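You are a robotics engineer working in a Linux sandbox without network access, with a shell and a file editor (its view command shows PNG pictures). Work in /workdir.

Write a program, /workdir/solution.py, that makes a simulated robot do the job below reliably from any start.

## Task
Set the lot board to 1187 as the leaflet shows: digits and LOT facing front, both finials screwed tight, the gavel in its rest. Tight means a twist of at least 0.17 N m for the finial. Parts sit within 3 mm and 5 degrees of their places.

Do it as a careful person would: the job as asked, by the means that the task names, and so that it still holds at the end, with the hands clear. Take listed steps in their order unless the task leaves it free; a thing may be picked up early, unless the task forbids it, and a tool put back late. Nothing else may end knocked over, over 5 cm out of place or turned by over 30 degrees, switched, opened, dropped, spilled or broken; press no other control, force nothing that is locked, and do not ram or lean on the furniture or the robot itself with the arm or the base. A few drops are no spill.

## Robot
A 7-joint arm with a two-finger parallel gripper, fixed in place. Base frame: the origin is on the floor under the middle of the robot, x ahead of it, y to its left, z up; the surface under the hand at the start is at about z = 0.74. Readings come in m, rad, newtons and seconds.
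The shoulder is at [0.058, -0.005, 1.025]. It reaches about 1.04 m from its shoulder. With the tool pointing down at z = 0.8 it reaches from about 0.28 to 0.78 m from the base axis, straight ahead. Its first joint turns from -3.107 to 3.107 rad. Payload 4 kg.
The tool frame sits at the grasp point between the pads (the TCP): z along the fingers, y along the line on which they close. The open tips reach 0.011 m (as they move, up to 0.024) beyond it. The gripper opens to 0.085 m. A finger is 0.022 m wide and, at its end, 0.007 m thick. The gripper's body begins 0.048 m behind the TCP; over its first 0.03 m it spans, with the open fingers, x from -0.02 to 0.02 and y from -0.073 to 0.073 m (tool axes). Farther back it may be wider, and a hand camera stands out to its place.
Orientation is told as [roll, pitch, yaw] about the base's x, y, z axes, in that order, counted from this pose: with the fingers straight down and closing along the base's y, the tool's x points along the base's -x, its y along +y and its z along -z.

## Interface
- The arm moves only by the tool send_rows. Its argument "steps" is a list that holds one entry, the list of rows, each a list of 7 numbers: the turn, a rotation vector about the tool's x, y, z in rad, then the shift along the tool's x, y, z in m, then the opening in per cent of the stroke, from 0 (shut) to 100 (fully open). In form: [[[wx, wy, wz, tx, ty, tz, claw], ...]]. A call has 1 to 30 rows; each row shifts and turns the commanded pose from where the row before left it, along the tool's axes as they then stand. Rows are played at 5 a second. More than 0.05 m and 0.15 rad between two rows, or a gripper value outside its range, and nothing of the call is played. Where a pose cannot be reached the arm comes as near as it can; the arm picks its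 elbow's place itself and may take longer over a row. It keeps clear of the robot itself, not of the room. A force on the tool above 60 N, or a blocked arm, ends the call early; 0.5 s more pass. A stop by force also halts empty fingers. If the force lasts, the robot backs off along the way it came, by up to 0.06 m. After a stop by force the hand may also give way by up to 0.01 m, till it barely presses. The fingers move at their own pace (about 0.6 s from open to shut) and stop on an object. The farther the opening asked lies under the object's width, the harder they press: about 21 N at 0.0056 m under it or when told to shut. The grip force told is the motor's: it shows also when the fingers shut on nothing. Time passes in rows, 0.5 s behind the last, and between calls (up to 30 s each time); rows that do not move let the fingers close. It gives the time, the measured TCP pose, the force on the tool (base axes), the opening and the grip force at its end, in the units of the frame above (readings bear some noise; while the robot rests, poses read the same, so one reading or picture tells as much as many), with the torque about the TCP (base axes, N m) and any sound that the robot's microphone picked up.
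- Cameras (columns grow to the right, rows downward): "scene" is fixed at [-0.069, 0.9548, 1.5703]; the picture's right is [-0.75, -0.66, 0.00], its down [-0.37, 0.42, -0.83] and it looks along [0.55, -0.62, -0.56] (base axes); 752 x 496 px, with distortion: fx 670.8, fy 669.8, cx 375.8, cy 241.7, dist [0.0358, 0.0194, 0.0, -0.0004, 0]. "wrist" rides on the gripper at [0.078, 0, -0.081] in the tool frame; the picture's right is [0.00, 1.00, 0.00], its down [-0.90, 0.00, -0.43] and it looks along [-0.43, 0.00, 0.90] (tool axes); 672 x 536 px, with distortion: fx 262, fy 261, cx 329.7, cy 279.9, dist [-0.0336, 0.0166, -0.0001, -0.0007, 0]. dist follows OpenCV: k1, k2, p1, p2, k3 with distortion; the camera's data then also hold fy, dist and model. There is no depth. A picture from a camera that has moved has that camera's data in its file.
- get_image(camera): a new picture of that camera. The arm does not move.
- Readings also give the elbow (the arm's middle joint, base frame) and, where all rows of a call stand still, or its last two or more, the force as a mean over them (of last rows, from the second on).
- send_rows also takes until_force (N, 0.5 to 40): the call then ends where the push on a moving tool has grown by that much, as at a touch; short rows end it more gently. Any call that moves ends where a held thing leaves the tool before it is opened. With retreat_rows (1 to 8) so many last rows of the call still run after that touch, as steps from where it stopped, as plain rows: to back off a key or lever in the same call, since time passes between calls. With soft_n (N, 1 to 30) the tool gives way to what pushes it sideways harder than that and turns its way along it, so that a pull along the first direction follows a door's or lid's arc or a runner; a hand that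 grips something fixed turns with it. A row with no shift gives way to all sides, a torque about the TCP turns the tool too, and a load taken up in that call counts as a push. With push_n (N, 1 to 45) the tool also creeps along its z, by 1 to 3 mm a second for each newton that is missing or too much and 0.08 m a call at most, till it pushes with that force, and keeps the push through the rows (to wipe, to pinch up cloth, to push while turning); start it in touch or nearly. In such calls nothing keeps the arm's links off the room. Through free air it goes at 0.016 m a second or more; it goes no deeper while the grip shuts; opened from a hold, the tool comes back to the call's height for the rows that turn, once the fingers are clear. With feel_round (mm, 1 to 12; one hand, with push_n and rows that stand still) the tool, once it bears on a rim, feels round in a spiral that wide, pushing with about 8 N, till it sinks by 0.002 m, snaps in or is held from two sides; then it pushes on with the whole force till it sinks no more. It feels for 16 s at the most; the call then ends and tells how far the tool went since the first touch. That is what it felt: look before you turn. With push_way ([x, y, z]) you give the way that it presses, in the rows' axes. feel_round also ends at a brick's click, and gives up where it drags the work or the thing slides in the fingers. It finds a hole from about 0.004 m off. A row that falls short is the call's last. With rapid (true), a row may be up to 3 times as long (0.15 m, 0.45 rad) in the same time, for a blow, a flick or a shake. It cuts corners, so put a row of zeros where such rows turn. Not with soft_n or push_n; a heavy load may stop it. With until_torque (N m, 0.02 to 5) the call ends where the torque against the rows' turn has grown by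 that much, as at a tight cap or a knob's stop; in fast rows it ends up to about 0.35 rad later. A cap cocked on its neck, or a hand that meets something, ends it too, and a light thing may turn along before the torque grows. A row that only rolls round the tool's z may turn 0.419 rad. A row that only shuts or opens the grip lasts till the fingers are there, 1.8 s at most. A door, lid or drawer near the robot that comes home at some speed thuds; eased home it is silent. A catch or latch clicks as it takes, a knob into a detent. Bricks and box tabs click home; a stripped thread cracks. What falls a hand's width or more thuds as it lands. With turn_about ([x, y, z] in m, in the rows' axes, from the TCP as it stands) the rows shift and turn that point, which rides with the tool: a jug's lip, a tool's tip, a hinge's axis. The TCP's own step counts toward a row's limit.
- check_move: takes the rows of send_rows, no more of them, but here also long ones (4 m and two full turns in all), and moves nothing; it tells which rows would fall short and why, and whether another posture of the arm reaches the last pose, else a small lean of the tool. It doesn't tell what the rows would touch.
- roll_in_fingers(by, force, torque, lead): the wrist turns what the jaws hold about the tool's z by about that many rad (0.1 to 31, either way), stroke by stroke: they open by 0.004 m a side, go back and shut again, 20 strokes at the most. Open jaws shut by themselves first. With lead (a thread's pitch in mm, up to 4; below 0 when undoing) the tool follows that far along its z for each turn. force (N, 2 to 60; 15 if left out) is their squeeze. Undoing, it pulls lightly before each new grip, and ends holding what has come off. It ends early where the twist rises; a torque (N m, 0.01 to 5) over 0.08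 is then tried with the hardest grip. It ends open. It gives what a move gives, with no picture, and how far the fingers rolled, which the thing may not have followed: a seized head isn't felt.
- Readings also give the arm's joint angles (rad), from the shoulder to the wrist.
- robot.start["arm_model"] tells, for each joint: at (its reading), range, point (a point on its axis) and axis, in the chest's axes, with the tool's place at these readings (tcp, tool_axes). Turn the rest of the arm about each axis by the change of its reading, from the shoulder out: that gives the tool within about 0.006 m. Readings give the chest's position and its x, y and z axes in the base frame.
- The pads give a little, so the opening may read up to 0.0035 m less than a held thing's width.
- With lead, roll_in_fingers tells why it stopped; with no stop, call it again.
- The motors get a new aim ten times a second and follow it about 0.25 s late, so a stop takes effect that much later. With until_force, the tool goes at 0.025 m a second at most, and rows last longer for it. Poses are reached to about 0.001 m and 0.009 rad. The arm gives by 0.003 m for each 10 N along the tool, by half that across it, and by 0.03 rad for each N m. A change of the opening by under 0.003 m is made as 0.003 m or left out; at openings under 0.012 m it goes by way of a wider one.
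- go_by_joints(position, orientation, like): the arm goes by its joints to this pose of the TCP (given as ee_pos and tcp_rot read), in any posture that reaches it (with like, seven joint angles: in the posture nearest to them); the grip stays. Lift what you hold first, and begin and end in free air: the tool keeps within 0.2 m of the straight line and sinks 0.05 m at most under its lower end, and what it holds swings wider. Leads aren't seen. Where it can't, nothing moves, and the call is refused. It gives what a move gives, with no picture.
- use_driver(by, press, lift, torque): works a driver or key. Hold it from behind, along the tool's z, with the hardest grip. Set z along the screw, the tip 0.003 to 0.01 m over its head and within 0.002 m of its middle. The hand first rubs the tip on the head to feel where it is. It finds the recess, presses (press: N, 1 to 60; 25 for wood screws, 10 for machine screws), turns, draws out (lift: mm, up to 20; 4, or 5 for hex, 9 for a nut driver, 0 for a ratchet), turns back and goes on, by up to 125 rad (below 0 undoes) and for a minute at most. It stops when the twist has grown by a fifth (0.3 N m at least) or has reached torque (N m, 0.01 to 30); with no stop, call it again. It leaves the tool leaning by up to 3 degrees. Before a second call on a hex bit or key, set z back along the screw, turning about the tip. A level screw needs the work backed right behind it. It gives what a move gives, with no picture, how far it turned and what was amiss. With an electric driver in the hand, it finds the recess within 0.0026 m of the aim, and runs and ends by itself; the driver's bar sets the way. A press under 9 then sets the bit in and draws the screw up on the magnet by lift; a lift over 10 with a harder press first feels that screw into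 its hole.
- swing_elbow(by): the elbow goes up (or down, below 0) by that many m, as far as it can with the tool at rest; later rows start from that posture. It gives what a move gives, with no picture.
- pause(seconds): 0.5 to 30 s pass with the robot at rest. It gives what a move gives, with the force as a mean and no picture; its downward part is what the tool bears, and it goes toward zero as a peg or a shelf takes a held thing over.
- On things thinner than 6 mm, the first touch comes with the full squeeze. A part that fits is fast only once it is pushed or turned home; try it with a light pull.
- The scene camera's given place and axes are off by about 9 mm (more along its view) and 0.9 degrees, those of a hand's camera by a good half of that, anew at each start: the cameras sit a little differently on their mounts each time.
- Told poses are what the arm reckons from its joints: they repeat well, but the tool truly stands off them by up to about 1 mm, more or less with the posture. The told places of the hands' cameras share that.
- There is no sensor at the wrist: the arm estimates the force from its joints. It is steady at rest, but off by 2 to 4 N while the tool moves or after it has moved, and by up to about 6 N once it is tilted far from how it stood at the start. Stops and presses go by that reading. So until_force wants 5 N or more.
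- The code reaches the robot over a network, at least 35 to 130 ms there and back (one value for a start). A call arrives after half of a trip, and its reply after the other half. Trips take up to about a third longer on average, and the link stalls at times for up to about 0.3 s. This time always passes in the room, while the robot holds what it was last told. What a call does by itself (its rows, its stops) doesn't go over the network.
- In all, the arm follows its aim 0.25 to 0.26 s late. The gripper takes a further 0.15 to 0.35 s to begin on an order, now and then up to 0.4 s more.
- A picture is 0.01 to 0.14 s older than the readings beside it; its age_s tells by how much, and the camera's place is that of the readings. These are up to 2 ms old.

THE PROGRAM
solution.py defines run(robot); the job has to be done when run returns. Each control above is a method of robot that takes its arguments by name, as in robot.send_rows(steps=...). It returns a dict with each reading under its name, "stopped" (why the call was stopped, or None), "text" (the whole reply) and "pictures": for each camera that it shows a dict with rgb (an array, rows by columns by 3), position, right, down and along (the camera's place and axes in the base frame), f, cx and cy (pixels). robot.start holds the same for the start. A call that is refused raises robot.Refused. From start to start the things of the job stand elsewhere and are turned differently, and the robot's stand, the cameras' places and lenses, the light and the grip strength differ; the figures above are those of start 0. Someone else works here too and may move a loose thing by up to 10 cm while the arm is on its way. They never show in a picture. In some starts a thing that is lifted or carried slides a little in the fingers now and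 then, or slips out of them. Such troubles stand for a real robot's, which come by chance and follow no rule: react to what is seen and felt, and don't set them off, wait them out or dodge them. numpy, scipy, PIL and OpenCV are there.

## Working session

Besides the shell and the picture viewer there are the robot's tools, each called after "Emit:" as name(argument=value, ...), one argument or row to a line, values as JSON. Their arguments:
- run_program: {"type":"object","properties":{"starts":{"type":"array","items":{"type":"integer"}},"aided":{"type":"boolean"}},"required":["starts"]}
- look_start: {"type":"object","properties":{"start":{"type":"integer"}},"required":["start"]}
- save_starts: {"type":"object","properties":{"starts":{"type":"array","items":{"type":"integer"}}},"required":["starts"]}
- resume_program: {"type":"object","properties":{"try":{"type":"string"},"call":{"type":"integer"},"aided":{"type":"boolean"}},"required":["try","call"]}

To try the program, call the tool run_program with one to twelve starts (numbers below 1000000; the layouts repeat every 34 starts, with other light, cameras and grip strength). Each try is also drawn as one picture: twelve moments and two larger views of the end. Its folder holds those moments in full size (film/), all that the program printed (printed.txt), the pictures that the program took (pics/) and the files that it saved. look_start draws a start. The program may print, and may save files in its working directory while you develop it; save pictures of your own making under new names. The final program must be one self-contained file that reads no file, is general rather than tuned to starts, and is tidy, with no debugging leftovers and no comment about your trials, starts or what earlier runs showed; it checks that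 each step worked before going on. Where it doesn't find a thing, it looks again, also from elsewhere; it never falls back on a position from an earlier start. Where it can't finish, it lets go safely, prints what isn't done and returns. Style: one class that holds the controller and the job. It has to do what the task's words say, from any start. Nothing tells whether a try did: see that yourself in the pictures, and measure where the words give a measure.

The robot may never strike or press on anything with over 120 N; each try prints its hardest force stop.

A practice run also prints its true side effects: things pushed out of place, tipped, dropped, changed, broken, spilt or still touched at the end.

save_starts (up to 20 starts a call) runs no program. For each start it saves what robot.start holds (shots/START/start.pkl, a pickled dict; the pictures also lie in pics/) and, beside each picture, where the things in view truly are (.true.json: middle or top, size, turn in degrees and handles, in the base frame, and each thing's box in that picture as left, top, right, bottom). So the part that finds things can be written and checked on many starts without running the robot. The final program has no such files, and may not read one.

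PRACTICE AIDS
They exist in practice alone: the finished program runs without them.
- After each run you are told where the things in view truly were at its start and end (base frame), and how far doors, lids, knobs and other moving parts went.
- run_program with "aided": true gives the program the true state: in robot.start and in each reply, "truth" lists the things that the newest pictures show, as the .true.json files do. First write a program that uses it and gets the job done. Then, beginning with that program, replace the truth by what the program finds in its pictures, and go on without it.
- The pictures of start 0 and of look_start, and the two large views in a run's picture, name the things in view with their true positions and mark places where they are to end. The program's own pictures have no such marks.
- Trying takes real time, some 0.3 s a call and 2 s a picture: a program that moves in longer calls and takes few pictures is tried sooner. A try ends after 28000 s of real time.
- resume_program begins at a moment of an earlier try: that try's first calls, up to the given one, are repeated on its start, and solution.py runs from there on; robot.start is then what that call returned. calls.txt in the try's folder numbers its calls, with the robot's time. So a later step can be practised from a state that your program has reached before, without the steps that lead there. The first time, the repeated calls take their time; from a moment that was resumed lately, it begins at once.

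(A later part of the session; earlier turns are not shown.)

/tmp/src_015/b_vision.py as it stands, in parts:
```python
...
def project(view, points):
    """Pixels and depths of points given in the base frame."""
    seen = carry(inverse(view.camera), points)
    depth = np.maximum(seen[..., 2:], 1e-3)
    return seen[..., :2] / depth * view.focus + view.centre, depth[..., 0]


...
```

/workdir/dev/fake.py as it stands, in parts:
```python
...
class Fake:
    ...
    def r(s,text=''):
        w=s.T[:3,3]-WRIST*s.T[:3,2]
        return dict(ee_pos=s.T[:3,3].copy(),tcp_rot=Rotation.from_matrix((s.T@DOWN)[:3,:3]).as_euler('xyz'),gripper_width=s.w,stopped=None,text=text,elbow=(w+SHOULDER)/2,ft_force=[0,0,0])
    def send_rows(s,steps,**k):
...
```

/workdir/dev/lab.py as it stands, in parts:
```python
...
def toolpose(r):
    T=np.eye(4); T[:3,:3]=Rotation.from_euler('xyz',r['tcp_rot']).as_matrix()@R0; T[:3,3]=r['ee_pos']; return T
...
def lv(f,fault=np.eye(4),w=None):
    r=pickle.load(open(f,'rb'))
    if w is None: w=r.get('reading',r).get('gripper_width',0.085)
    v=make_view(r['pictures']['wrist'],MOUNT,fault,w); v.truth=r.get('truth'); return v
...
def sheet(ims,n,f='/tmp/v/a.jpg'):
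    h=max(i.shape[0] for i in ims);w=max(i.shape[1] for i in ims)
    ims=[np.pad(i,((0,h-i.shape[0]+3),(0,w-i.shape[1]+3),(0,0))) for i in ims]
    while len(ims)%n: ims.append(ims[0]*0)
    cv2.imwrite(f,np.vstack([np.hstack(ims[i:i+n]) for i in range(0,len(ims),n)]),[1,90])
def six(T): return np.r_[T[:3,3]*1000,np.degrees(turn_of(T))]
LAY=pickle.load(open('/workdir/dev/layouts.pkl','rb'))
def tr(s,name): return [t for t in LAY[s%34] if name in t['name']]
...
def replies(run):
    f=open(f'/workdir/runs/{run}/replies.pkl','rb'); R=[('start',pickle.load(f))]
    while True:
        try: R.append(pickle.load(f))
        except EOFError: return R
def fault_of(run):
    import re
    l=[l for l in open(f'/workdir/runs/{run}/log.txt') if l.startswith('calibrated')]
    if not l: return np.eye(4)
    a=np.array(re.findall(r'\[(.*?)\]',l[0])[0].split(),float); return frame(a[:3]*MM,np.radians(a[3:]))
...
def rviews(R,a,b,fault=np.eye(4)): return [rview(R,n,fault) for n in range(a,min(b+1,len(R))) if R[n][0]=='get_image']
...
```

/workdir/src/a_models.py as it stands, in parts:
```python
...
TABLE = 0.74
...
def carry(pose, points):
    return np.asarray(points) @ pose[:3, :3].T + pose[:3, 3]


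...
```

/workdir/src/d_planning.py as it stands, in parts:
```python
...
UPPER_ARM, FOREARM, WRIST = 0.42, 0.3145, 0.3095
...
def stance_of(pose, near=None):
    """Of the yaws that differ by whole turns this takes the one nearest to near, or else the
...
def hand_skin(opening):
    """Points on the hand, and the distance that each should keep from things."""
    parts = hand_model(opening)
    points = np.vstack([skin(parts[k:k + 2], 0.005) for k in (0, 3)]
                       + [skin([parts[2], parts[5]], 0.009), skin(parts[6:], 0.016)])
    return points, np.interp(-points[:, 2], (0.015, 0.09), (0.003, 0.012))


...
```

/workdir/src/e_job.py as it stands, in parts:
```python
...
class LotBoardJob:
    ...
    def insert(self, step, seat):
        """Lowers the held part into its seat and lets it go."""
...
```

Emit:
run_program(
  starts=[32,33,2,4,6,8,10,13,17,19,21,28],
  aided=true,
)

```text
start 32: the program ran to its end; ended at 397 s after 236 calls; force stops 3, the hardest at 60 N; side effects: none; picture: runs/025_start32/film.png
truly, at the start (base frame, m): number one tile middle [0.477, 0.466, 0.783], turned -64.0 degrees; number one tile middle [0.598, 0.402, 0.783], turned -87.0 degrees; number eight tile middle [0.591, 0.526, 0.783], turned -87.0 degrees; number seven tile middle [0.449, 0.521, 0.783], turned -64.0 degrees; header rail middle [0.582, -0.137, 0.755], turned -90.0 degrees; gavel middle [0.417, -0.126, 0.753], turned -113.0 degrees; finial middle [0.671, -0.013, 0.752], turned -149.0 degrees; finial middle [0.649, -0.131, 0.756], turned -60.0 degrees; lot board middle [0.53, 0.2, 0.808], turned -90.0 degrees
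truly, at the end (base frame, m): number one tile middle [0.57, 0.279, 0.799], turned -90.0 degrees; number one tile middle [0.441, -0.34, 0.745], turned -30.0 degrees; number eight tile middle [0.591, 0.526, 0.783], turned -87.0 degrees; number seven tile middle [0.449, 0.521, 0.783], turned -64.0 degrees; header rail middle [0.582, -0.137, 0.755], turned -90.0 degrees; gavel middle [0.417, -0.126, 0.753], turned -113.0 degrees; finial middle [0.671, -0.013, 0.752], turned -149.0 degrees; finial middle [0.649, -0.131, 0.756], turned -60.0 degrees; lot board middle [0.53, 0.2, 0.808], turned -90.0 degrees; number four tile middle [0.504, 0.41, 0.783], turned -64.0 degrees
Done: tile 1 of 1187.
Setback: the part slipped out of the fingers.
Setback: the arm was stopped on its way.
Setback: the arm was stopped on its way.
Setback: the arm was stopped on its way.
Setback: the arm was stopped on its way.
Setback: the arm was stopped on its way.
Setback: the arm was stopped on its way.
Setback: the arm was stopped on its way.
Setback: the arm was stopped on its way.
Setback: the arm was stopped on its way.
Not done: tile 2 of 1187.
Not done: tile 3 of 1187.
Not done: tile 4 of 1187.
Not done: header rail.
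Not done: left finial.
Not done: right finial.
Not done: gavel.

start 33: the program ran to its end; ended at 681 s after 445 calls; force stops 0; side effects: none; picture: runs/025_start33/film.png
truly, at the start (base frame, m): number one tile middle [0.437, 0.407, 0.783], turned -65.0 degrees; number one tile middle [0.659, 0.268, 0.783], turned -88.0 degrees; number eight tile middle [0.654, 0.392, 0.783], turned -88.0 degrees; number seven tile middle [0.411, 0.464, 0.783], turned -65.0 degrees; header rail middle [0.594, -0.2, 0.755], turned -93.0 degrees; gavel middle [0.491, -0.23, 0.753], turned -93.0 degrees; finial middle [0.642, -0.027, 0.756], turned -73.0 degrees; finial middle [0.653, -0.152, 0.752], turned 97.0 degrees; lot board middle [0.53, 0.1, 0.808], turned -90.0 degrees; number four tile middle [0.463, 0.351, 0.783], turned -65.0 degrees; leaflet middle [0.811, 0.118, 0.873], turned -86.0 degrees; number three tile middle [0.657, 0.33, 0.783], turned -88.0 degrees
truly, at the end (base frame, m): number one tile middle [0.57, 0.179, 0.799], turned -90.0 degrees; number one tile middle [0.57, 0.127, 0.799], turned -90.0 degrees; number eight tile middle [0.57, 0.074, 0.799], turned -90.0 degrees; number seven tile middle [0.57, 0.022, 0.799], turned -90.0 degrees; header rail middle [0.571, 0.1, 0.85], turned -90.0 degrees; gavel middle [0.502, 0.095, 0.781], turned -90.0 degrees; finial middle [0.57, 0.222, 0.887], turned -143.0 degrees; finial middle [0.57, -0.022, 0.887], turned 0.0 degrees; lot board middle [0.53, 0.1, 0.808], turned -90.0 degrees; number four tile middle [0.464, 0.352, 0.783], turned -65.0 degrees; leaflet middle [0.811, 0.118, 0.873], turned -86.0 degrees; number three tile middle [0.662, 0.33, 0.783], turned -86.0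 degrees
Setback: the part slipped out of the fingers.
Done: tile 1 of 1187.
Done: tile 2 of 1187.
Done: tile 3 of 1187.
Done: tile 4 of 1187.
Setback: the part slipped out of the fingers.
Done: header rail.
Setback: the finial has moved.
Done: left finial.
Setback: the part slipped out of the fingers.
Done: right finial.
Setback: the part slipped out of the fingers.
Setback: the fingers met something beside the gavel.
Done: gavel.

start 2: the program ran to its end; ended at 513 s after 326 calls; force stops 0; side effects: none; picture: runs/025_start2/film.png
truly, at the start (base frame, m): number one tile middle [0.45, 0.31, 0.783], turned -71.0 degrees; number one tile middle [0.676, 0.246, 0.783], turned -104.0 degrees; number eight tile middle [0.706, 0.366, 0.783], turned -104.0 degrees; number seven tile middle [0.43, 0.368, 0.783], turned -71.0 degrees; header rail middle [0.705, -0.203, 0.755], turned 97.0 degrees; gavel middle [0.418, -0.26, 0.753], turned -106.0 degrees; finial middle [0.591, -0.159, 0.756], turned -101.0 degrees; finial middle [0.563, -0.203, 0.756], turned -76.0 degrees; number four tile middle [0.471, 0.251, 0.783], turned -71.0 degrees; lot board middle [0.53, 0.05, 0.808], turned -90.0 degrees; tile holder middle [0.45, 0.31, 0.751], turned -71.0 degrees; number three tile middle [0.691, 0.306, 0.783], turned -104.0 degrees; tile holder middle [0.691, 0.306, 0.751], turned -104.0 degrees
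truly, at the end (base frame, m): number one tile middle [0.57, 0.128, 0.799], turned -90.0 degrees; number one tile middle [0.57, 0.076, 0.799], turned -90.0 degrees; number eight tile middle [0.57, 0.024, 0.799], turned -90.0 degrees; number seven tile middle [0.57, -0.028, 0.799], turned -90.0 degrees; header rail middle [0.571, 0.05, 0.85], turned -90.0 degrees; gavel middle [0.501, 0.044, 0.781], turned -90.0 degrees; finial middle [0.57, -0.072, 0.887], turned -71.0 degrees; finial middle [0.57, 0.172, 0.887], turned -60.0 degrees; number four tile middle [0.471, 0.251, 0.783], turned -71.0 degrees; lot board middle [0.53, 0.05, 0.808], turned -90.0 degrees; tile holder middle [0.45, 0.31, 0.751], turned -71.0 degrees; number three tile middle [0.69, 0.305, 0.783], turned -104.0 degrees
Done: tile 1 of 1187.
Done: tile 2 of 1187.
Setback: the part slipped out of the fingers.
Done: tile 3 of 1187.
Done: tile 4 of 1187.
Done: header rail.
Setback: the part slipped out of the fingers.
Done: left finial.
Done: right finial.
Setback: the part slipped out of the fingers.
Done: gavel.

start 4: the program ran to its end; ended at 666 s after 399 calls; force stops 0; side effects: none; picture: runs/025_start4/film.png
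truly, at the start (base frame, m): number one tile middle [0.478, 0.327, 0.783], turned -101.0 degrees; number one tile middle [0.614, 0.346, 0.783], turned -84.0 degrees; number eight tile middle [0.6, 0.469, 0.783], turned -84.0 degrees; number seven tile middle [0.49, 0.388, 0.783], turned -101.0 degrees; header rail middle [0.444, 0.084, 0.755], turned 121.0 degrees; gavel middle [0.529, -0.174, 0.753], turned -59.0 degrees; finial middle [0.757, -0.092, 0.756], turned -54.0 degrees; finial middle [0.766, -0.154, 0.752], turned 50.0 degrees; number four tile middle [0.467, 0.266, 0.783], turned -101.0 degrees; tile holder middle [0.478, 0.327, 0.751], turned -101.0 degrees; number three tile middle [0.607, 0.407, 0.783], turned -84.0 degrees; lot board middle [0.63, 0.1, 0.808], turned -90.0 degrees; tile holder middle [0.607, 0.407, 0.751], turned -84.0 degrees
truly, at the end (base frame, m): number one tile middle [0.672, 0.177, 0.799], turned -91.0 degrees; number one tile middle [0.671, 0.126, 0.799], turned -91.0 degrees; number eight tile middle [0.671, 0.073, 0.799], turned -91.0 degrees; number seven tile middle [0.67, 0.021, 0.799], turned -90.0 degrees; header rail middle [0.67, 0.1, 0.88], turned -91.0 degrees; gavel middle [0.529, -0.174, 0.753], turned -59.0 degrees; finial middle [0.757, -0.092, 0.756], turned -54.0 degrees; finial middle [0.766, -0.154, 0.752], turned 50.0 degrees; number four tile middle [0.467, 0.266, 0.783], turned -101.0 degrees; lot board middle [0.631, 0.1, 0.808], turned -91.0 degrees; tile holder middle [0.478, 0.327, 0.751], turned -101.0 degrees
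Setback: the part slipped out of the fingers.
Done: tile 1 of 1187.
Done: tile 2 of 1187.
Done: tile 3 of 1187.
Done: tile 4 of 1187.
Setback: the part slipped out of the fingers.
Setback: the rail has moved.
Setback: the part slipped out of the fingers.
Setback: the header rail is not to be seen.
Setback: the part slipped out of the fingers.
Setback: the header rail is not to be seen.
Setback: the header rail is not to be seen.
Setback: the rail is not where it was.
Setback: the rail is stuck.
Setback: the header rail is not to be seen.
Not done: header rail.
Not done: left finial.
Not done: right finial.
Not done: gavel.

start 6: the program ran to its end; ended at 607 s after 380 calls; force stops 0; side effects: none; picture: runs/025_start6/film.png
truly, at the start (base frame, m): number one tile middle [0.424, 0.41, 0.783], turned -122.0 degrees; number one tile middle [0.558, 0.32, 0.783], turned -96.0 degrees; number eight tile middle [0.571, 0.443, 0.783], turned -96.0 degrees; number seven tile middle [0.457, 0.463, 0.783], turned -122.0 degrees; header rail middle [0.579, -0.256, 0.755], turned 93.0 degrees; gavel middle [0.375, -0.138, 0.753], turned -109.0 degrees; finial middle [0.682, -0.138, 0.752], turned 157.0 degrees; finial middle [0.651, -0.217, 0.756], turned -76.0 degrees; number four tile middle [0.391, 0.358, 0.783], turned -122.0 degrees; lot board middle [0.53, 0.1, 0.808], turned -90.0 degrees; number three tile middle [0.565, 0.381, 0.783], turned -96.0 degrees; tile holder middle [0.565, 0.381, 0.751], turned -96.0 degrees; leaflet middle [0.739, 0.139, 0.873], turned -86.0 degrees; tile holder middle [0.424, 0.41, 0.751], turned -122.0 degrees
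truly, at the end (base frame, m): number one tile middle [0.57, 0.178, 0.799], turned -90.0 degrees; number one tile middle [0.57, 0.127, 0.799], turned -90.0 degrees; number eight tile middle [0.57, 0.075, 0.799], turned -90.0 degrees; number seven tile middle [0.57, 0.022, 0.799], turned -90.0 degrees; header rail middle [0.57, 0.101, 0.85], turned -90.0 degrees; gavel middle [0.502, 0.094, 0.781], turned -90.0 degrees; finial middle [0.57, 0.222, 0.887], turned -123.0 degrees; finial middle [0.57, -0.022, 0.887], turned -68.0 degrees; lot board middle [0.53, 0.1, 0.808], turned -90.0 degrees; leaflet middle [0.739, 0.139, 0.873], turned -86.0 degrees; number four tile middle [0.391, 0.358, 0.783], turned -122.0 degrees; number three tile middle [0.565, 0.381, 0.783], turned -96.0 degrees
Setback: the part slipped out of the fingers.
Done: tile 1 of 1187.
Done: tile 2 of 1187.
Done: tile 3 of 1187.
Done: tile 4 of 1187.
Setback: the part slipped out of the fingers.
Done: header rail.
Setback: the part slipped out of the fingers.
Done: left finial.
Done: right finial.
Setback: the part slipped out of the fingers.
Done: gavel.

start 8: the program ran to its end; ended at 859 s after 515 calls; force stops 0; side effects: none; picture: runs/025_start8/film.png
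truly, at the start (base frame, m): number one tile middle [0.457, 0.327, 0.783], turned -79.0 degrees; number one tile middle [0.597, 0.286, 0.783], turned -117.0 degrees; number eight tile middle [0.654, 0.397, 0.783], turned -117.0 degrees; number seven tile middle [0.445, 0.388, 0.783], turned -79.0 degrees; header rail middle [0.58, -0.265, 0.755], turned -90.0 degrees; gavel middle [0.398, -0.235, 0.753], turned -60.0 degrees; finial middle [0.69, -0.191, 0.756], turned -93.0 degrees; finial middle [0.644, -0.118, 0.752], turned 41.0 degrees; number four tile middle [0.469, 0.266, 0.783], turned -79.0 degrees; lot board middle [0.53, 0.05, 0.808], turned -90.0 degrees; number three tile middle [0.625, 0.341, 0.783], turned -117.0 degrees; tile holder middle [0.457, 0.327, 0.751], turned -79.0 degrees; tile holder middle [0.625, 0.341, 0.751], turned -117.0 degrees; leaflet middle [0.827, 0.121, 0.873], turned -93.0 degrees
truly, at the end (base frame, m): number one tile middle [0.57, 0.077, 0.799], turned -90.0 degrees; number one tile middle [0.57, 0.129, 0.799], turned -90.0 degrees; number eight tile middle [0.57, 0.024, 0.799], turned -91.0 degrees; number seven tile middle [0.57, -0.028, 0.799], turned -90.0 degrees; header rail middle [0.57, 0.051, 0.85], turned -90.0 degrees; gavel middle [0.502, 0.045, 0.781], turned -90.0 degrees; finial middle [0.57, 0.172, 0.887], turned -107.0 degrees; finial middle [0.57, -0.072, 0.887], turned 75.0 degrees; lot board middle [0.53, 0.05, 0.808], turned -90.0 degrees; number four tile middle [0.468, 0.266, 0.783], turned -80.0 degrees; tile holder middle [0.457, 0.326, 0.751], turned -79.0 degrees; number three tile middle [0.625, 0.341, 0.783], turned -117.0 degrees; leaflet middle [0.827, 0.121, 0.873], turned -93.0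 degrees; tile holder middle [0.625, 0.341, 0.751], turned -117.0 degrees
Setback: the part slipped out of the fingers.
Done: tile 1 of 1187.
Setback: the part slipped out of the fingers.
Done: tile 2 of 1187.
Done: tile 3 of 1187.
Done: tile 4 of 1187.
Setback: the part slipped out of the fingers.
Putting it down by touch: the rail can't be made out in the fingers.
Setback: there is no clear way for the hand.
Setback: there is no clear way for the hand.
Done: header rail.
Setback: the part slipped out of the fingers.
Done: left finial.
Done: right finial.
Setback: the part slipped out of the fingers.
Done: gavel.

start 10: the program ran to its end; ended at 578 s after 363 calls; force stops 0; side effects: none; picture: runs/025_start10/film.png
truly, at the start (base frame, m): number one tile middle [0.422, 0.281, 0.783], turned -82.0 degrees; number one tile middle [0.666, 0.315, 0.783], turned -98.0 degrees; number eight tile middle [0.683, 0.438, 0.783], turned -98.0 degrees; number seven tile middle [0.414, 0.343, 0.783], turned -82.0 degrees; header rail middle [0.64, -0.203, 0.755], turned -90.0 degrees; gavel middle [0.538, -0.185, 0.753], turned -97.0 degrees; finial middle [0.695, -0.086, 0.756], turned -76.0 degrees; finial middle [0.699, -0.157, 0.756], turned -83.0 degrees; lot board middle [0.58, 0.1, 0.808], turned -90.0 degrees; leaflet middle [0.856, 0.017, 0.873], turned -81.0 degrees; number four tile middle [0.431, 0.22, 0.783], turned -82.0 degrees
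truly, at the end (base frame, m): number one tile middle [0.62, 0.179, 0.799], turned -90.0 degrees; number one tile middle [0.62, 0.126, 0.799], turned -90.0 degrees; number eight tile middle [0.62, 0.074, 0.799], turned -90.0 degrees; number seven tile middle [0.62, 0.022, 0.799], turned -90.0 degrees; header rail middle [0.62, 0.1, 0.85], turned 90.0 degrees; gavel middle [0.553, 0.095, 0.781], turned -90.0 degrees; finial middle [0.62, 0.222, 0.887], turned -108.0 degrees; finial middle [0.62, -0.022, 0.887], turned -82.0 degrees; number four tile middle [0.431, 0.22, 0.783], turned -82.0 degrees; lot board middle [0.58, 0.1, 0.808], turned -90.0 degrees; tile holder middle [0.422, 0.281, 0.751], turned -82.0 degrees
Done: tile 1 of 1187.
Done: tile 2 of 1187.
Setback: the part slipped out of the fingers.
Done: tile 3 of 1187.
Done: tile 4 of 1187.
Setback: the part slipped out of the fingers.
Done: header rail.
Setback: the part slipped out of the fingers.
Done: left finial.
Done: right finial.
Setback: the part slipped out of the fingers.
Done: gavel.

start 13: the program ran to its end; ended at 768 s after 470 calls; force stops 0; side effects: none; picture: runs/025_start13/film.png
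truly, at the start (base frame, m): number one tile middle [0.518, 0.343, 0.783], turned -100.0 degrees; number one tile middle [0.652, 0.305, 0.783], turned -88.0 degrees; number eight tile middle [0.648, 0.429, 0.783], turned -88.0 degrees; number seven tile middle [0.528, 0.404, 0.783], turned -100.0 degrees; header rail middle [0.645, -0.294, 0.755], turned -88.0 degrees; gavel middle [0.508, -0.241, 0.753], turned -101.0 degrees; finial middle [0.71, -0.059, 0.752], turned 13.0 degrees; finial middle [0.728, -0.172, 0.752], turned -29.0 degrees; lot board middle [0.58, 0.05, 0.808], turned -90.0 degrees
truly, at the end (base frame, m): number one tile middle [0.62, 0.128, 0.799], turned -90.0 degrees; number one tile middle [0.62, 0.077, 0.799], turned -90.0 degrees; number eight tile middle [0.62, 0.024, 0.799], turned -90.0 degrees; number seven tile middle [0.62, -0.027, 0.799], turned -90.0 degrees; header rail middle [0.379, 0.021, 0.877], turned -60.0 degrees; gavel middle [0.508, -0.241, 0.753], turned -101.0 degrees; finial middle [0.728, -0.057, 0.752], turned 17.0 degrees; finial middle [0.814, -0.224, 0.75], turned -120.0 degrees; lot board middle [0.58, 0.05, 0.808], turned -90.0 degrees; number four tile middle [0.507, 0.282, 0.783], turned -100.0 degrees; tile holder middle [0.518, 0.343, 0.751], turned -100.0 degrees; number three tile middle [0.65, 0.367, 0.783], turned -88.0 degrees
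Done: tile 1 of 1187.
Setback: the part slipped out of the fingers.
Done: tile 2 of 1187.
Done: tile 3 of 1187.
Done: tile 4 of 1187.
Setback: the part slipped out of the fingers.
Putting it down by touch: the rail can't be made out in the fingers.
Putting it down by touch: the rail can't be made out in the fingers.
Setback: there is no clear way for the hand.
Setback: there is no clear way for the hand.
Setback: there is no clear way for the hand.
Setback: there is no clear way for the hand.
Setback: there is no clear way for the hand.
Setback: there is no clear way for the hand.
Setback: there is no clear way for the hand.
Setback: there is no clear way for the hand.
Setback: there is no clear way for the hand.
Not done: header rail.
Not done: left finial.
Not done: right finial.
Not done: gavel.

start 17: the program ran to its end; ended at 887 s after 594 calls; force stops 0; side effects: none; picture: runs/025_start17/film.png
truly, at the start (base frame, m): number one tile middle [0.442, 0.285, 0.783], turned -83.0 degrees; number one tile middle [0.549, 0.28, 0.783], turned -103.0 degrees; number eight tile middle [0.576, 0.401, 0.783], turned -103.0 degrees; number seven tile middle [0.434, 0.346, 0.783], turned -83.0 degrees; header rail middle [0.621, -0.295, 0.755], turned -91.0 degrees; gavel middle [0.418, -0.172, 0.753], turned -75.0 degrees; finial middle [0.807, -0.143, 0.756], turned -103.0 degrees; finial middle [0.707, -0.212, 0.752], turned -121.0 degrees; lot board middle [0.58, 0.05, 0.808], turned -90.0 degrees
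truly, at the end (base frame, m): number one tile middle [0.621, 0.129, 0.799], turned -90.0 degrees; number one tile middle [0.621, 0.076, 0.799], turned -90.0 degrees; number eight tile middle [0.621, 0.024, 0.799], turned -90.0 degrees; number seven tile middle [0.62, -0.027, 0.799], turned -90.0 degrees; header rail middle [0.62, 0.05, 0.85], turned -90.0 degrees; gavel middle [0.49, -0.04, 0.762], turned -92.0 degrees; finial middle [0.621, -0.072, 0.887], turned -16.0 degrees; finial middle [0.62, 0.172, 0.887], turned -84.0 degrees; number four tile middle [0.45, 0.223, 0.783], turned -83.0 degrees; lot board middle [0.58, 0.05, 0.808], turned -90.0 degrees; tile holder middle [0.442, 0.285, 0.751], turned -83.0 degrees; number three tile middle [0.563, 0.34, 0.783], turned -102.0 degrees; tile holder middle [0.563, 0.34, 0.751], turned -103.0 degrees
Done: tile 1 of 1187.
Done: tile 2 of 1187.
Setback: the part slipped out of the fingers.
Done: tile 3 of 1187.
Done: tile 4 of 1187.
Setback: the part slipped out of the fingers.
Done: header rail.
Setback: the part slipped out of the fingers.
Done: left finial.
Done: right finial.
Setback: the part slipped out of the fingers.
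Setback: the fingers missed the gavel.
Setback: there is no way to take the gavel.
Setback: there is no way to take the gavel.
Setback: there is no way to take the gavel.
Setback: there is no way to take the gavel.
Setback: there is no way to take the gavel.
Setback: there is no way to take the gavel.
Setback: there is no way to take the gavel.
Setback: there is no way to take the gavel.
Not done: gavel.

start 19: the program ran to its end; ended at 702 s after 425 calls; force stops 0; side effects: none; picture: runs/025_start19/film.png
truly, at the start (base frame, m): number one tile middle [0.593, 0.288, 0.783], turned -84.0 degrees; number one tile middle [0.677, 0.224, 0.783], turned -91.0 degrees; number eight tile middle [0.679, 0.348, 0.783], turned -91.0 degrees; number seven tile middle [0.587, 0.35, 0.783], turned -84.0 degrees; header rail middle [0.686, -0.361, 0.755], turned -95.0 degrees; gavel middle [0.542, -0.302, 0.753], turned -110.0 degrees; finial middle [0.816, -0.216, 0.752], turned -1.0 degrees; finial middle [0.742, -0.232, 0.756], turned -115.0 degrees; lot board middle [0.63, 0.0, 0.808], turned -90.0 degrees
truly, at the end (base frame, m): number one tile middle [0.67, 0.078, 0.799], turned -90.0 degrees; number one tile middle [0.67, 0.026, 0.799], turned -90.0 degrees; number eight tile middle [0.669, -0.025, 0.799], turned -90.0 degrees; number seven tile middle [0.67, -0.077, 0.799], turned -90.0 degrees; header rail middle [0.67, 0.0, 0.85], turned -90.0 degrees; gavel middle [0.601, -0.003, 0.781], turned -90.0 degrees; finial middle [0.67, -0.122, 0.887], turned 86.0 degrees; finial middle [0.67, 0.122, 0.887], turned -63.0 degrees; number four tile middle [0.599, 0.227, 0.783], turned -84.0 degrees; lot board middle [0.63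, 0.0, 0.808], turned -90.0 degrees; tile holder middle [0.593, 0.288, 0.751], turned -84.0 degrees; number three tile middle [0.678, 0.286, 0.783], turned -91.0 degrees; tile holder middle [0.678, 0.286, 0.751], turned -91.0 degrees
Done: tile 1 of 1187.
Done: tile 2 of 1187.
Setback: the part slipped out of the fingers.
Done: tile 3 of 1187.
Done: tile 4 of 1187.
Setback: the part slipped out of the fingers.
Done: header rail.
Setback: the part slipped out of the fingers.
Done: left finial.
Done: right finial.
Setback: the part slipped out of the fingers.
Done: gavel.

start 21: the program ran to its end; ended at 832 s after 530 calls; force stops 0; side effects: none; picture: runs/025_start21/film.png
truly, at the start (base frame, m): number one tile middle [0.477, 0.264, 0.783], turned -97.0 degrees; number one tile middle [0.626, 0.246, 0.783], turned -89.0 degrees; number eight tile middle [0.625, 0.37, 0.783], turned -89.0 degrees; number seven tile middle [0.485, 0.325, 0.783], turned -97.0 degrees; header rail middle [0.689, -0.252, 0.755], turned -87.0 degrees; gavel middle [0.577, -0.28, 0.753], turned -71.0 degrees; finial middle [0.803, -0.181, 0.756], turned -79.0 degrees; finial middle [0.765, -0.127, 0.752], turned 82.0 degrees; number four tile middle [0.469, 0.202, 0.783], turned -97.0 degrees; tile holder middle [0.477, 0.264, 0.751], turned -97.0 degrees; number three tile middle [0.625, 0.308, 0.783], turned -89.0 degrees; tile holder middle [0.625, 0.308, 0.751], turned -89.0 degrees; lot board middle [0.63, 0.05, 0.808], turned -90.0 degrees
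truly, at the end (base frame, m): number one tile middle [0.67, 0.128, 0.799], turned -91.0 degrees; number one tile middle [0.67, 0.076, 0.799], turned -90.0 degrees; number eight tile middle [0.67, 0.024, 0.799], turned -90.0 degrees; number seven tile middle [0.67, -0.028, 0.799], turned -91.0 degrees; header rail middle [0.67, 0.05, 0.85], turned -90.0 degrees; gavel middle [0.587, -0.209, 0.762], turned -100.0 degrees; finial middle [0.67, -0.072, 0.887], turned -133.0 degrees; finial middle [0.67, 0.172, 0.887], turned 35.0 degrees; number four tile middle [0.469, 0.202, 0.783], turned -97.0 degrees; lot board middle [0.63, 0.05, 0.808], turned -90.0 degrees; tile holder middle [0.477, 0.264, 0.751], turned -97.0 degrees; number three tile middle [0.625, 0.308, 0.783], turned -89.0 degrees; tile holder middle [0.625, 0.308, 0.751], turned -89.0 degrees
Done: tile 1 of 1187.
Done: tile 2 of 1187.
Done: tile 3 of 1187.
Done: tile 4 of 1187.
Setback: the part slipped out of the fingers.
Done: header rail.
Setback: the part slipped out of the fingers.
Done: left finial.
Done: right finial.
Setback: the part slipped out of the fingers.
Setback: there is no way to take the gavel.
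Setback: there is no way to take the gavel.
Setback: there is no way to take the gavel.
Setback: there is no way to take the gavel.
Setback: there is no way to take the gavel.
Setback: there is no way to take the gavel.
Setback: there is no way to take the gavel.
Setback: there is no way to take the gavel.
Setback: there is no way to take the gavel.
Not done: gavel.

start 28: the program ran to its end; ended at 1055 s after 650 calls; force stops 0; side effects: none; picture: runs/025_start28/film.png
truly, at the start (base frame, m): number one tile middle [0.507, 0.378, 0.783], turned -84.0 degrees; number one tile middle [0.718, 0.212, 0.783], turned -87.0 degrees; number eight tile middle [0.712, 0.336, 0.783], turned -87.0 degrees; number seven tile middle [0.501, 0.44, 0.783], turned -84.0 degrees; header rail middle [0.643, 0.009, 0.755], turned 85.0 degrees; gavel middle [0.499, -0.259, 0.753], turned -64.0 degrees; finial middle [0.616, -0.168, 0.752], turned 80.0 degrees; finial middle [0.615, -0.287, 0.756], turned -111.0 degrees; number four tile middle [0.514, 0.316, 0.783], turned -84.0 degrees; tile holder middle [0.507, 0.378, 0.751], turned -84.0 degrees; lot board middle [0.53, 0.05, 0.808], turned -90.0 degrees; number three tile middle [0.715, 0.274, 0.783], turned -87.0 degrees
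truly, at the end (base frame, m): number one tile middle [0.57, 0.128, 0.799], turned -90.0 degrees; number one tile middle [0.569, 0.076, 0.799], turned -91.0 degrees; number eight tile middle [0.569, 0.024, 0.799], turned -90.0 degrees; number seven tile middle [0.57, -0.028, 0.799], turned -90.0 degrees; header rail middle [0.57, 0.05, 0.85], turned -90.0 degrees; gavel middle [0.501, 0.045, 0.781], turned -90.0 degrees; finial middle [0.57, 0.172, 0.887], turned 1.0 degrees; finial middle [0.569, -0.072, 0.887], turned -113.0 degrees; lot board middle [0.53, 0.05, 0.808], turned -90.0 degrees; number four tile middle [0.514, 0.316, 0.783], turned -84.0 degrees; number three tile middle [0.715, 0.274, 0.783], turned -87.0 degrees; tile holder middle [0.507, 0.378, 0.751], turned -84.0 degrees
Done: tile 1 of 1187.
Setback: the part slipped out of the fingers.
Done: tile 2 of 1187.
Done: tile 3 of 1187.
Done: tile 4 of 1187.
Setback: the part slipped out of the fingers.
Setback: the part slipped out of the fingers.
Setback: the part slipped out of the fingers.
Setback: the part slipped out of the fingers.
Setback: the rail has moved.
Putting it down by touch: the rail can't be made out in the fingers.
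Setback: there is no clear way for the hand.
Putting it down by touch: the rail can't be made out in the fingers.
Done: header rail.
Setback: the part slipped out of the fingers.
Setback: the part slipped out of the fingers.
Setback: the part slipped out of the fingers.
Done: left finial.
Done: right finial.
Done: gavel.
```

```bash
cd /workdir; sed -n '/TESTDROP/,$p' runs/025_start32/log.txt | cut -c1-260 | head -70
```

```text
TESTDROP #69 tile [580.8 295.6 924.9   0.   -0.1   1. ]
SETBACK #72 in move the part slipped out of the fingers
  stock #91 board None 0.0 [529.5 199.5 740.3  -0.    0.    0. ]
  stock #91 tile 4 0.85 [503.6 409.1 783.   -0.    0.   26.4]
  stock #91 tile 7 0.78 [448.  520.9 783.   -0.   -0.   27. ]
  stock #91 tile 3 0.83 [593.8 463.4 783.    0.   -0.    3.6]
  stock #91 tile 8 0.74 [590.1 525.7 783.    0.   -0.    3.5]
  stock #91 rail None 0.55 [ 581.2 -138.   755.     0.     0.     0.5]
  stock #91 gavel None 0.0 [451.7 -43.5 757.6   3.1  -0.6 -22.9]
  stock #91 finial None 0.0 [ 648.3 -131.6  747.     0.     0.     4.4]
  stock #91 finial None 0.0 [662.5 -18.6 751.9  52.2  91.   91. ]
  stock #91 tile 1 0.93 [666.  246.4 745.   22.6  87.9 -22.6]
      fit #97 study tile 0.81 [666.3 247.  745.   22.6  87.9 -22.6] d [ 0.   0.7 -0.1  0.1  0.  -0. ] ERR [-0.7  0.  -0. ] yaw -119.0 tilt 90
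      fit #97 study tile 0.93 [666.7 246.8 744.1  22.4  87.5 -22.7] d [ 0.9  0.   0.5 -0.1 -0.5 -0.1] ERR [-0.3 -0.2 -0.9] yaw -119.0 tilt 90
  studied #97 tile 1 0.9 [666.7 246.8 744.1  22.4  87.5 -22.7]
  plan tile 2 of 1187 grasp [-18.   0.   0.] [ 1.  0. -0.] gap 0.01 at [ 0.67  0.25  0.76 -3.64 -0.01 -0.01] to rest [ 0.44 -0.34  0.76 -2.09  0.   -0.  ]
      fit #102 pick tile 0.96 [666.  247.1 744.1  22.6  87.4 -22.9] d [-0.  -0.1 -0.7  0.2  0.  -0. ] ERR [-1.   0.1 -0.9] yaw -119.0 tilt 90
      fit #102 pick tile 0.93 [666.7 246.8 744.1  22.4  87.5 -22.7] d [-0.  -0.  -0.1  0.   0.  -0. ] ERR [-0.3 -0.2 -0.9] yaw -119.0 tilt 90
      move #104 True [666.6 246.9 762.4] err [-1.4  0.5  0.3 -1.1 -3.   0.2] [-0.3, 0.6, 0.9] 0.0563
      move #106 True [666.6 246.9 802.4] err [-1.5  0.1  0.  -1.1 -3.   0.2] [-0.6, 3.0, 0.1] 0.0459
  picked #106 0.0459 38.6
      grip #110 0.67 [ 441.8 -338.5  781.   -46.1   81.1   46.8] d [-0.9 -1.1 -0.4  0.2 -0.   0.1] ERR [-0.2  0.5  0. ] yaw -30.0 tilt 90
      move #111 True [ 439.3 -340.7  774.8] err [ 1.   0.3  0.5  1.3  1.1 -4.3] [-0.2, 1.6, -0.7] 0.0459
      move #112 True [ 439.3 -340.7  762.3] err [ 1.2  0.3  0.6  1.3  2.  -4.8] [0.9, 1.5, 2.1] 0.0459
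      move #118 False [ 335.5 -422.1  834.4] err [ 18.3  21.   -0.   49.3 -59.2  22. ] [21.4, 36.8, 1.5] 0.0577
SETBACK #118 in travel the arm was stopped on its way
      move #120 False [ 463.9  147.4 1085. ] err [  1.9 -42.8  35.1 -49.4  57.3 -26.2] [-0.6, 1.4, -0.9] 0.0851
SETBACK #120 in travel the arm was stopped on its way
   #121 go_by_joints  [0.1, 0.7, 0.6] [-0.1, 0.04, 0.17] 0.0851
  stock #139 board None 0.0 [529.3 199.6 740.3  -0.    0.    0. ]
  stock #139 tile 4 0.85 [503.6 409.1 783.   -0.    0.   26.4]
  stock #139 tile 7 0.78 [448.  520.9 783.   -0.   -0.   27. ]
  stock #139 tile 3 0.83 [593.8 463.4 783.    0.   -0.    3.6]
  stock #139 tile 8 0.74 [590.1 525.7 783.    0.   -0.    3.5]
  stock #139 rail None 0.55 [ 581.2 -138.   755.     0.     0.     0.5]
  stock #139 gavel None 0.0 [451.7 -43.5 757.6   3.1  -0.6 -22.9]
  stock #139 finial None 0.0 [ 648.3 -131.6  747.     0.     0.     4.4]
  stock #139 finial None 0.0 [662.5 -18.6 751.9  52.2  91.   91. ]
  stock #139 tile 1 0.9 [ 440.  -340.   745.   -46.7   80.9   46.7]
      move #142 False [ 335.5 -422.   834.4] err [ 17.   20.6   1.8  47.  -66.4  26.8] [21.0, 36.0, 1.2] 0.0851
SETBACK #142 in travel the arm was stopped on its way
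      move #143 False [ 463.9  147.4 1085. ] err [  1.7 -44.6  37.3 -47.6  62.5 -27.2] [-1.1, 0.9, 0.9] 0.0851
SETBACK #143 in travel the arm was stopped on its way
  stock #161 board None 0.0 [529.5 199.3 740.3  -0.    0.    0. ]
  stock #161 tile 4 0.85 [503.6 409.1 783.   -0.    0.   26.4]
  stock #161 tile 7 0.78 [448.  520.9 783.   -0.   -0.   27. ]
  stock #161 tile 3 0.83 [593.8 463.4 783.    0.   -0.    3.6]
  stock #161 tile 8 0.74 [590.1 525.7 783.    0.   -0.    3.5]
  stock #161 rail None 0.55 [ 581.2 -138.   755.     0.     0.     0.5]
  stock #161 gavel None 0.0 [451.7 -43.5 757.6   3.1  -0.6 -22.9]
  stock #161 finial None 0.0 [ 648.3 -131.6  747.     0.     0.     4.4]
  stock #161 finial None 0.0 [662.5 -18.6 751.9  52.2  91.   91. ]
  stock #161 tile 1 0.9 [ 440.  -340.   745.   -46.7   80.9   46.7]
   #164 swing_elbow out of reach, approached as far as the arm can: row 1 [-1.1, 3.1, -1.2] [-0.42, -0.14, -0.13] 0.0851
      move #165 False [ 335.5 -422.   834.4] err [ 16.7  20.9  -0.5  45.3 -60.   21.2] [20.3, 36.8, -0.2] 0.0851
SETBACK #165 in travel the arm was stopped on its way
   #166 send_rows stops so far: 1, the hardest at 60 N | stopped in row 4: the force on the tool passed its limit at 60 N (the readings are from after the stop); the commanded pose is now the measured one [0.0, 2.5, 2.6] [-0.22, -0.02, 0.01] 0.0851
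      move #166 False [ 352.2 -401.1  992. ] err [-15.8   0.1 -29.9 -42.   -0.9 -32.5] [0.0, 2.5, 2.6] 0.0851
   #167 go_by_joints stops so far: 1, the hardest at 60 N [-1.3, 1.9, -0.5] [-0.22, -0.34, 0.04] 0.0851
   #168 send_rows stops so far: 1, the hardest at 60 N [2.2, 0.7, -0.4] [-0.1, 0.24, 0.08] 0.0851
   #170 send_rows stops so far: 1, the hardest at 60 N [-1.0, 0.7, 0.4] [-0.1, -0.21, 0.14] 0.0851
   #172 send_rows stops so far: 1, the hardest at 60 N [-1.5, 2.3, 1.3] [-0.31, -0.35, 0.18] 0.0851
   #174 send_rows stops so far: 1, the hardest at 60 N [0.6, 1.3, 0.6] [-0.13, 0.01, 0.02] 0.0851
   #176 send_rows stops so far: 1, the hardest at 60 N [-1.4, 2.5, 1.3] [-0.26, -0.27, 0.12] 0.0851
   #178 send_rows stops so far: 1, the hardest at 60 N [-2.1, 3.4, 0.2] [-0.36, -0.4, 0.12] 0.0851
   #180 send_rows stops so far: 1, the hardest at 60 N [-0.4, 2.6, 0.2] [-0.39, -0.08, -0.03] 0.0851
   #182 send_rows stops so far: 1, the hardest at 60 N [-1.0, 3.9, 0.0] [-0.56, -0.22, 0.05] 0.0851
   #184 send_rows stops so far: 1, the hardest at 60 N [-1.4, 2.4, 0.2] [-0.32, -0.3, 0.11] 0.0851
  stock #185 board None 0.0 [529.2 199.8 740.3  -0.    0.    0.1]
  stock #185 tile 4 0.85 [503.6 409.1 783.   -0.    0.   26.4]
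```

View /workdir/runs/025_start32/film.png

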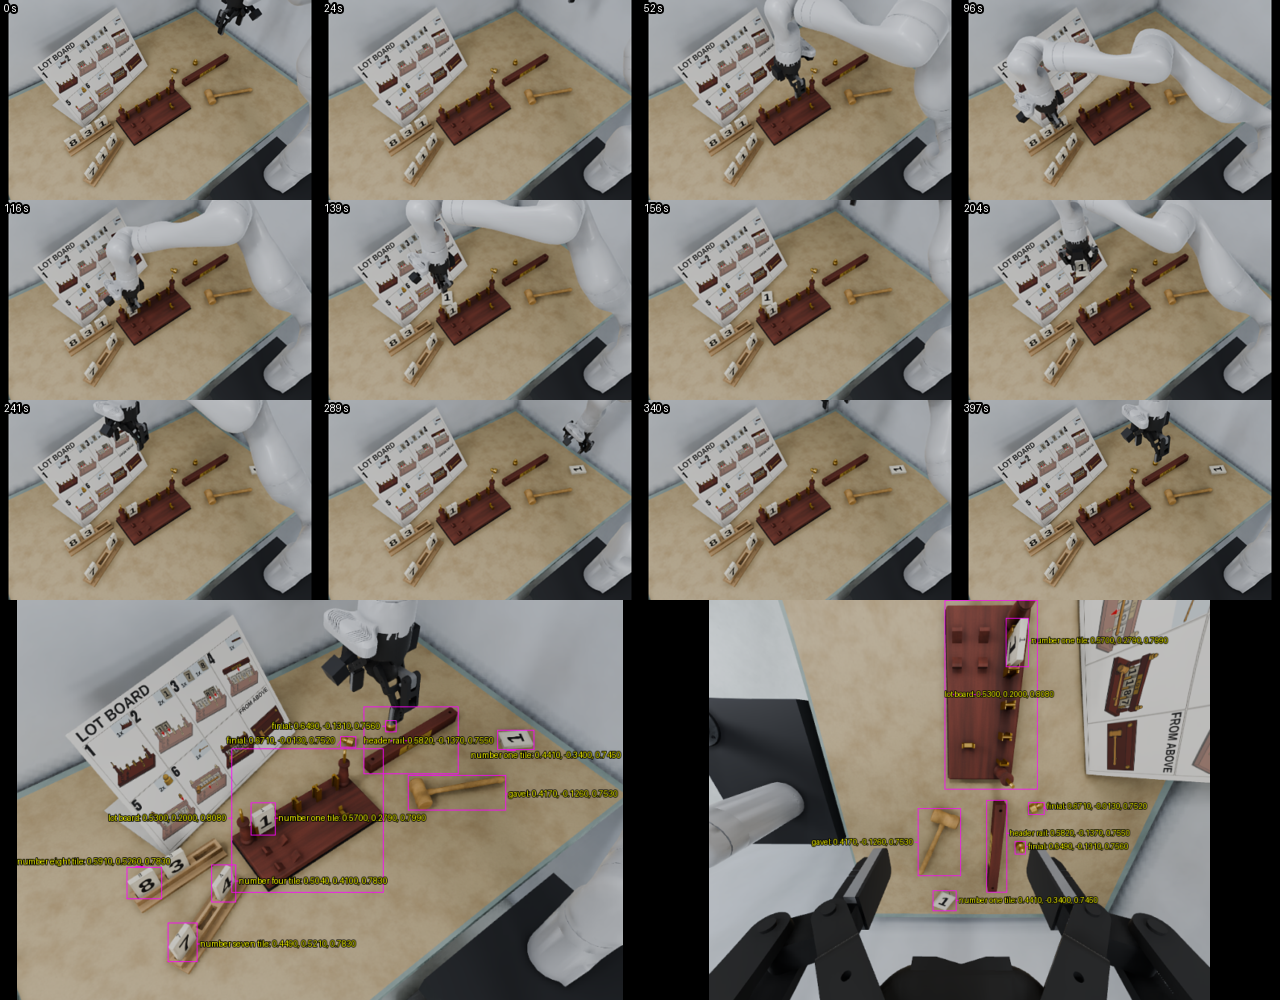

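```bash
cd /workdir && cat > /tmp/t.py <<'EOF'
import sys; sys.path.insert(0,'/workdir/dev')
from lab import *
R=replies('025_start32')
for n in list(range(112,122))+[140,141,142,143,164,165,166]:
    d=R[n][1]
    if 'ee_pos' not in d: print(n,R[n][0]); continue
    T=toolpose(d); pts=carry(T,hand_skin(round(d['gripper_width'],3))[0]); k=pts[:,1].argmin()
    print(n,R[n][0],stance_of(T),'elbow',np.array(d['elbow']),'wrist',T[:3,3]-WRIST*T[:3,2],'min y',pts[k],d['ft_force'],d['moment'],d['stopped'])
print(R[118][1]['text']); print(R[166][1]['text'])
EOF
python3 /tmp/t.py; ls runs/025_start32/film; grep -rn "RIGHT_WALL\|BACK_WALL" src | head
```

```text
112 send_rows [ 0.44 -0.34  0.76 -2.09  0.   -0.01] elbow [ 0.28 -0.22  1.31] wrist [ 0.44 -0.34  1.07] min y [ 0.43 -0.4   0.89] [0.9, 1.5, 2.1] [-0.29, 0.13, 0.11] None
113 send_rows [ 0.44 -0.34  0.76 -2.09  0.   -0.01] elbow [ 0.28 -0.22  1.31] wrist [ 0.44 -0.34  1.07] min y [ 0.43 -0.4   0.89] [0.0, 2.5, 0.9] [-0.42, 0.01, 0.13] None
114 send_rows [ 0.44 -0.34  0.82 -2.09  0.   -0.01] elbow [ 0.25 -0.2   1.34] wrist [ 0.44 -0.34  1.13] min y [ 0.43 -0.4   0.94] [-2.1, 2.1, -2.4] [-0.28, -0.36, 0.07] None
115 send_rows [ 0.44 -0.34  0.82 -2.09  0.   -0.01] elbow [ 0.25 -0.2   1.34] wrist [ 0.44 -0.34  1.13] min y [ 0.43 -0.4   0.94] [-0.8, 1.9, -2.7] [-0.24, -0.15, 0.11] None
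116 send_rows [ 0.51 -0.34  0.85 -1.57 -0.18 -0.24] elbow [ 0.24 -0.18  1.36] wrist [ 0.44 -0.29  1.15] min y [ 0.48 -0.38  0.94] [0.6, 3.7, 0.1] [-0.44, 0.08, -0.17] None
117 get_image
118 send_rows [ 0.35 -0.4   0.83 -1.52 -0.06  0.02] elbow [ 0.19 -0.23  1.36] wrist [ 0.36 -0.38  1.14] min y [ 0.34 -0.45  0.92] [21.4, 36.8, 1.5] [-3.33, 1.94, 0.65] None
119 send_rows [ 0.35 -0.4   0.83 -1.53 -0.07  0.03] elbow [ 0.19 -0.23  1.36] wrist [ 0.36 -0.38  1.14] min y [ 0.34 -0.45  0.92] [20.6, 35.1, 0.5] [-3.07, 1.85, 0.69] None
120 send_rows [ 0.47  0.1   1.12 -2.84  0.06 -0.03] elbow [ 0.16 -0.01  1.43] wrist [0.46 0.09 1.43] min y [0.47 0.02 1.21] [-0.6, 1.4, -0.9] [-0.29, -0.11, 0.02] None
121 go_by_joints [ 0.48  0.1   1.09 -1.57  0.    0.  ] elbow [0.18 0.02 1.43] wrist [0.48 0.1  1.4 ] min y [0.46 0.04 1.21] [0.1, 0.7, 0.6] [-0.1, 0.04, 0.17] None
140 send_rows [ 0.51 -0.34  0.85 -1.57 -0.18 -0.24] elbow [ 0.24 -0.17  1.36] wrist [ 0.44 -0.29  1.15] min y [ 0.47 -0.38  0.94] [-1.6, 3.0, -1.2] [-0.42, -0.17, -0.02] None
141 get_image
142 send_rows [ 0.35 -0.4   0.84 -1.52 -0.07  0.03] elbow [ 0.19 -0.22  1.36] wrist [ 0.36 -0.38  1.14] min y [ 0.34 -0.45  0.93] [21.0, 36.0, 1.2] [-3.3, 1.81, 0.59] None
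143 send_rows [ 0.47  0.1   1.12 -2.05  0.06 -0.03] elbow [ 0.16 -0.02  1.43] wrist [0.46 0.08 1.43] min y [0.45 0.03 1.48] [-1.1, 0.9, 0.9] [-0.23, -0.21, 0.07] None
164 swing_elbow [ 0.51 -0.34  0.85 -1.57 -0.18 -0.24] elbow [ 0.22 -0.2   1.36] wrist [ 0.44 -0.29  1.15] min y [ 0.48 -0.38  0.94] [-1.1, 3.1, -1.2] [-0.42, -0.14, -0.13] None
165 send_rows [ 0.35 -0.4   0.83 -1.52 -0.06  0.02] elbow [ 0.16 -0.25  1.35] wrist [ 0.36 -0.38  1.14] min y [ 0.34 -0.45  0.92] [20.3, 36.8, -0.2] [-3.3, 1.68, 0.72] None
166 send_rows [ 0.34 -0.4   0.96 -1.57 -0.06 -0.01] elbow [ 0.11 -0.19  1.39] wrist [ 0.33 -0.38  1.27] min y [ 0.32 -0.45  1.05] [0.0, 2.5, 2.6] [-0.22, -0.02, 0.01] stopped in row 4: the force on the tool passed its limit at 60 N (the readings are from after the stop); the commanded pose is now the measured one
time: 223.3
ee_pos: [0.3538, -0.4011, 0.8344]
tcp_rot: [-0.025, -0.058, -1.52]
ft_force: [21.4, 36.8, 1.5]
moment: [-3.33, 1.94, 0.65]
gripper_width: 0.0577
finger_force: 0.0
joint angles: [-1.035, 0.672, -0.194, 1.658, 0.243, 0.805, 2.335]
elbow: [0.189, -0.2271, 1.3551]
joints allow a turn about the tool's z of: [6.283, -1.396]
chest position: [0.0006, 0.0009, 1.0249]
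chest axes: [[1.0, 0.0001, -0.0006], [-0.0001, 1.0, -0.001], [0.0006, 0.001, 1.0]]
time: 293.6
ee_pos: [0.3364, -0.401, 0.9621]
tcp_rot: [0.011, -0.061, -1.567]
ft_force: [0.0, 2.5, 2.6]
moment: [-0.22, -0.02, 0.01]
gripper_width: 0.0851
finger_force: 0.0
joint angles: [-1.265, 0.503, -0.483, 1.538, 0.29, 1.114, 2.292]
elbow: [0.114, -0.193, 1.3949]
joints allow a turn about the tool's z of: [6.283, -1.396]
chest position: [0.0001, -0.0001, 1.0249]
chest axes: [[1.0, -0.0003, 0.0], [0.0003, 1.0, 0.0], [0.0, 0.0, 1.0]]
stops so far: 1, the hardest at 60 N
stopped in row 4: the force on the tool passed its limit at 60 N (the readings are from after the stop); the commanded pose is now the measured one
00_0s.png
01_24s.png
02_52s.png
03_96s.png
04_116s.png
05_139s.png
06_156s.png
07_204s.png
08_241s.png
09_289s.png
10_340s.png
11_397s.png
src/d_planning.py:8:BACK_WALL, RIGHT_WALL = 0.95, -0.57
src/d_planning.py:88:    gap = np.min([points[:, 2] - TABLE + 0.0015, BACK_WALL - points[:, 0], points[:, 1] - RIGHT_WALL], 0).clip(None, 0.04)
```

```bash
cd /workdir && cat > /tmp/t.py <<'EOF'
import sys; sys.path.insert(0,'/workdir/dev')
from lab import *
R=replies('025_start32'); F=fault_of('025_start32')
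V=rviews(R,1,22,F)
ims=[]
def mark(v):
    im=(255*(v.rgb[...,::-1]/255)**.7).astype(np.uint8).copy()
    for x in np.arange(0.2,1.01,.1):
        for y in np.arange(-.7,.81,.1):
            p,d=project(v,np.array([[x,y,TABLE]]))
            if d[0]>.05: cv2.circle(im,tuple(p[0].astype(int).tolist()),2,(0,0,255) if abs(y+.5)<.01 or abs(x-.3)<.01 else (255,0,0),-1)
    return im
ims=[mark(v) for v in V[5:8]]+[cv2.resize(cv2.imread('runs/025_start32/film/09_289s.png'),(672,443))]
sheet(ims,2)
EOF
rm -f /tmp/v/a.jpg; python3 /tmp/t.py
```

```text
(no output)
```

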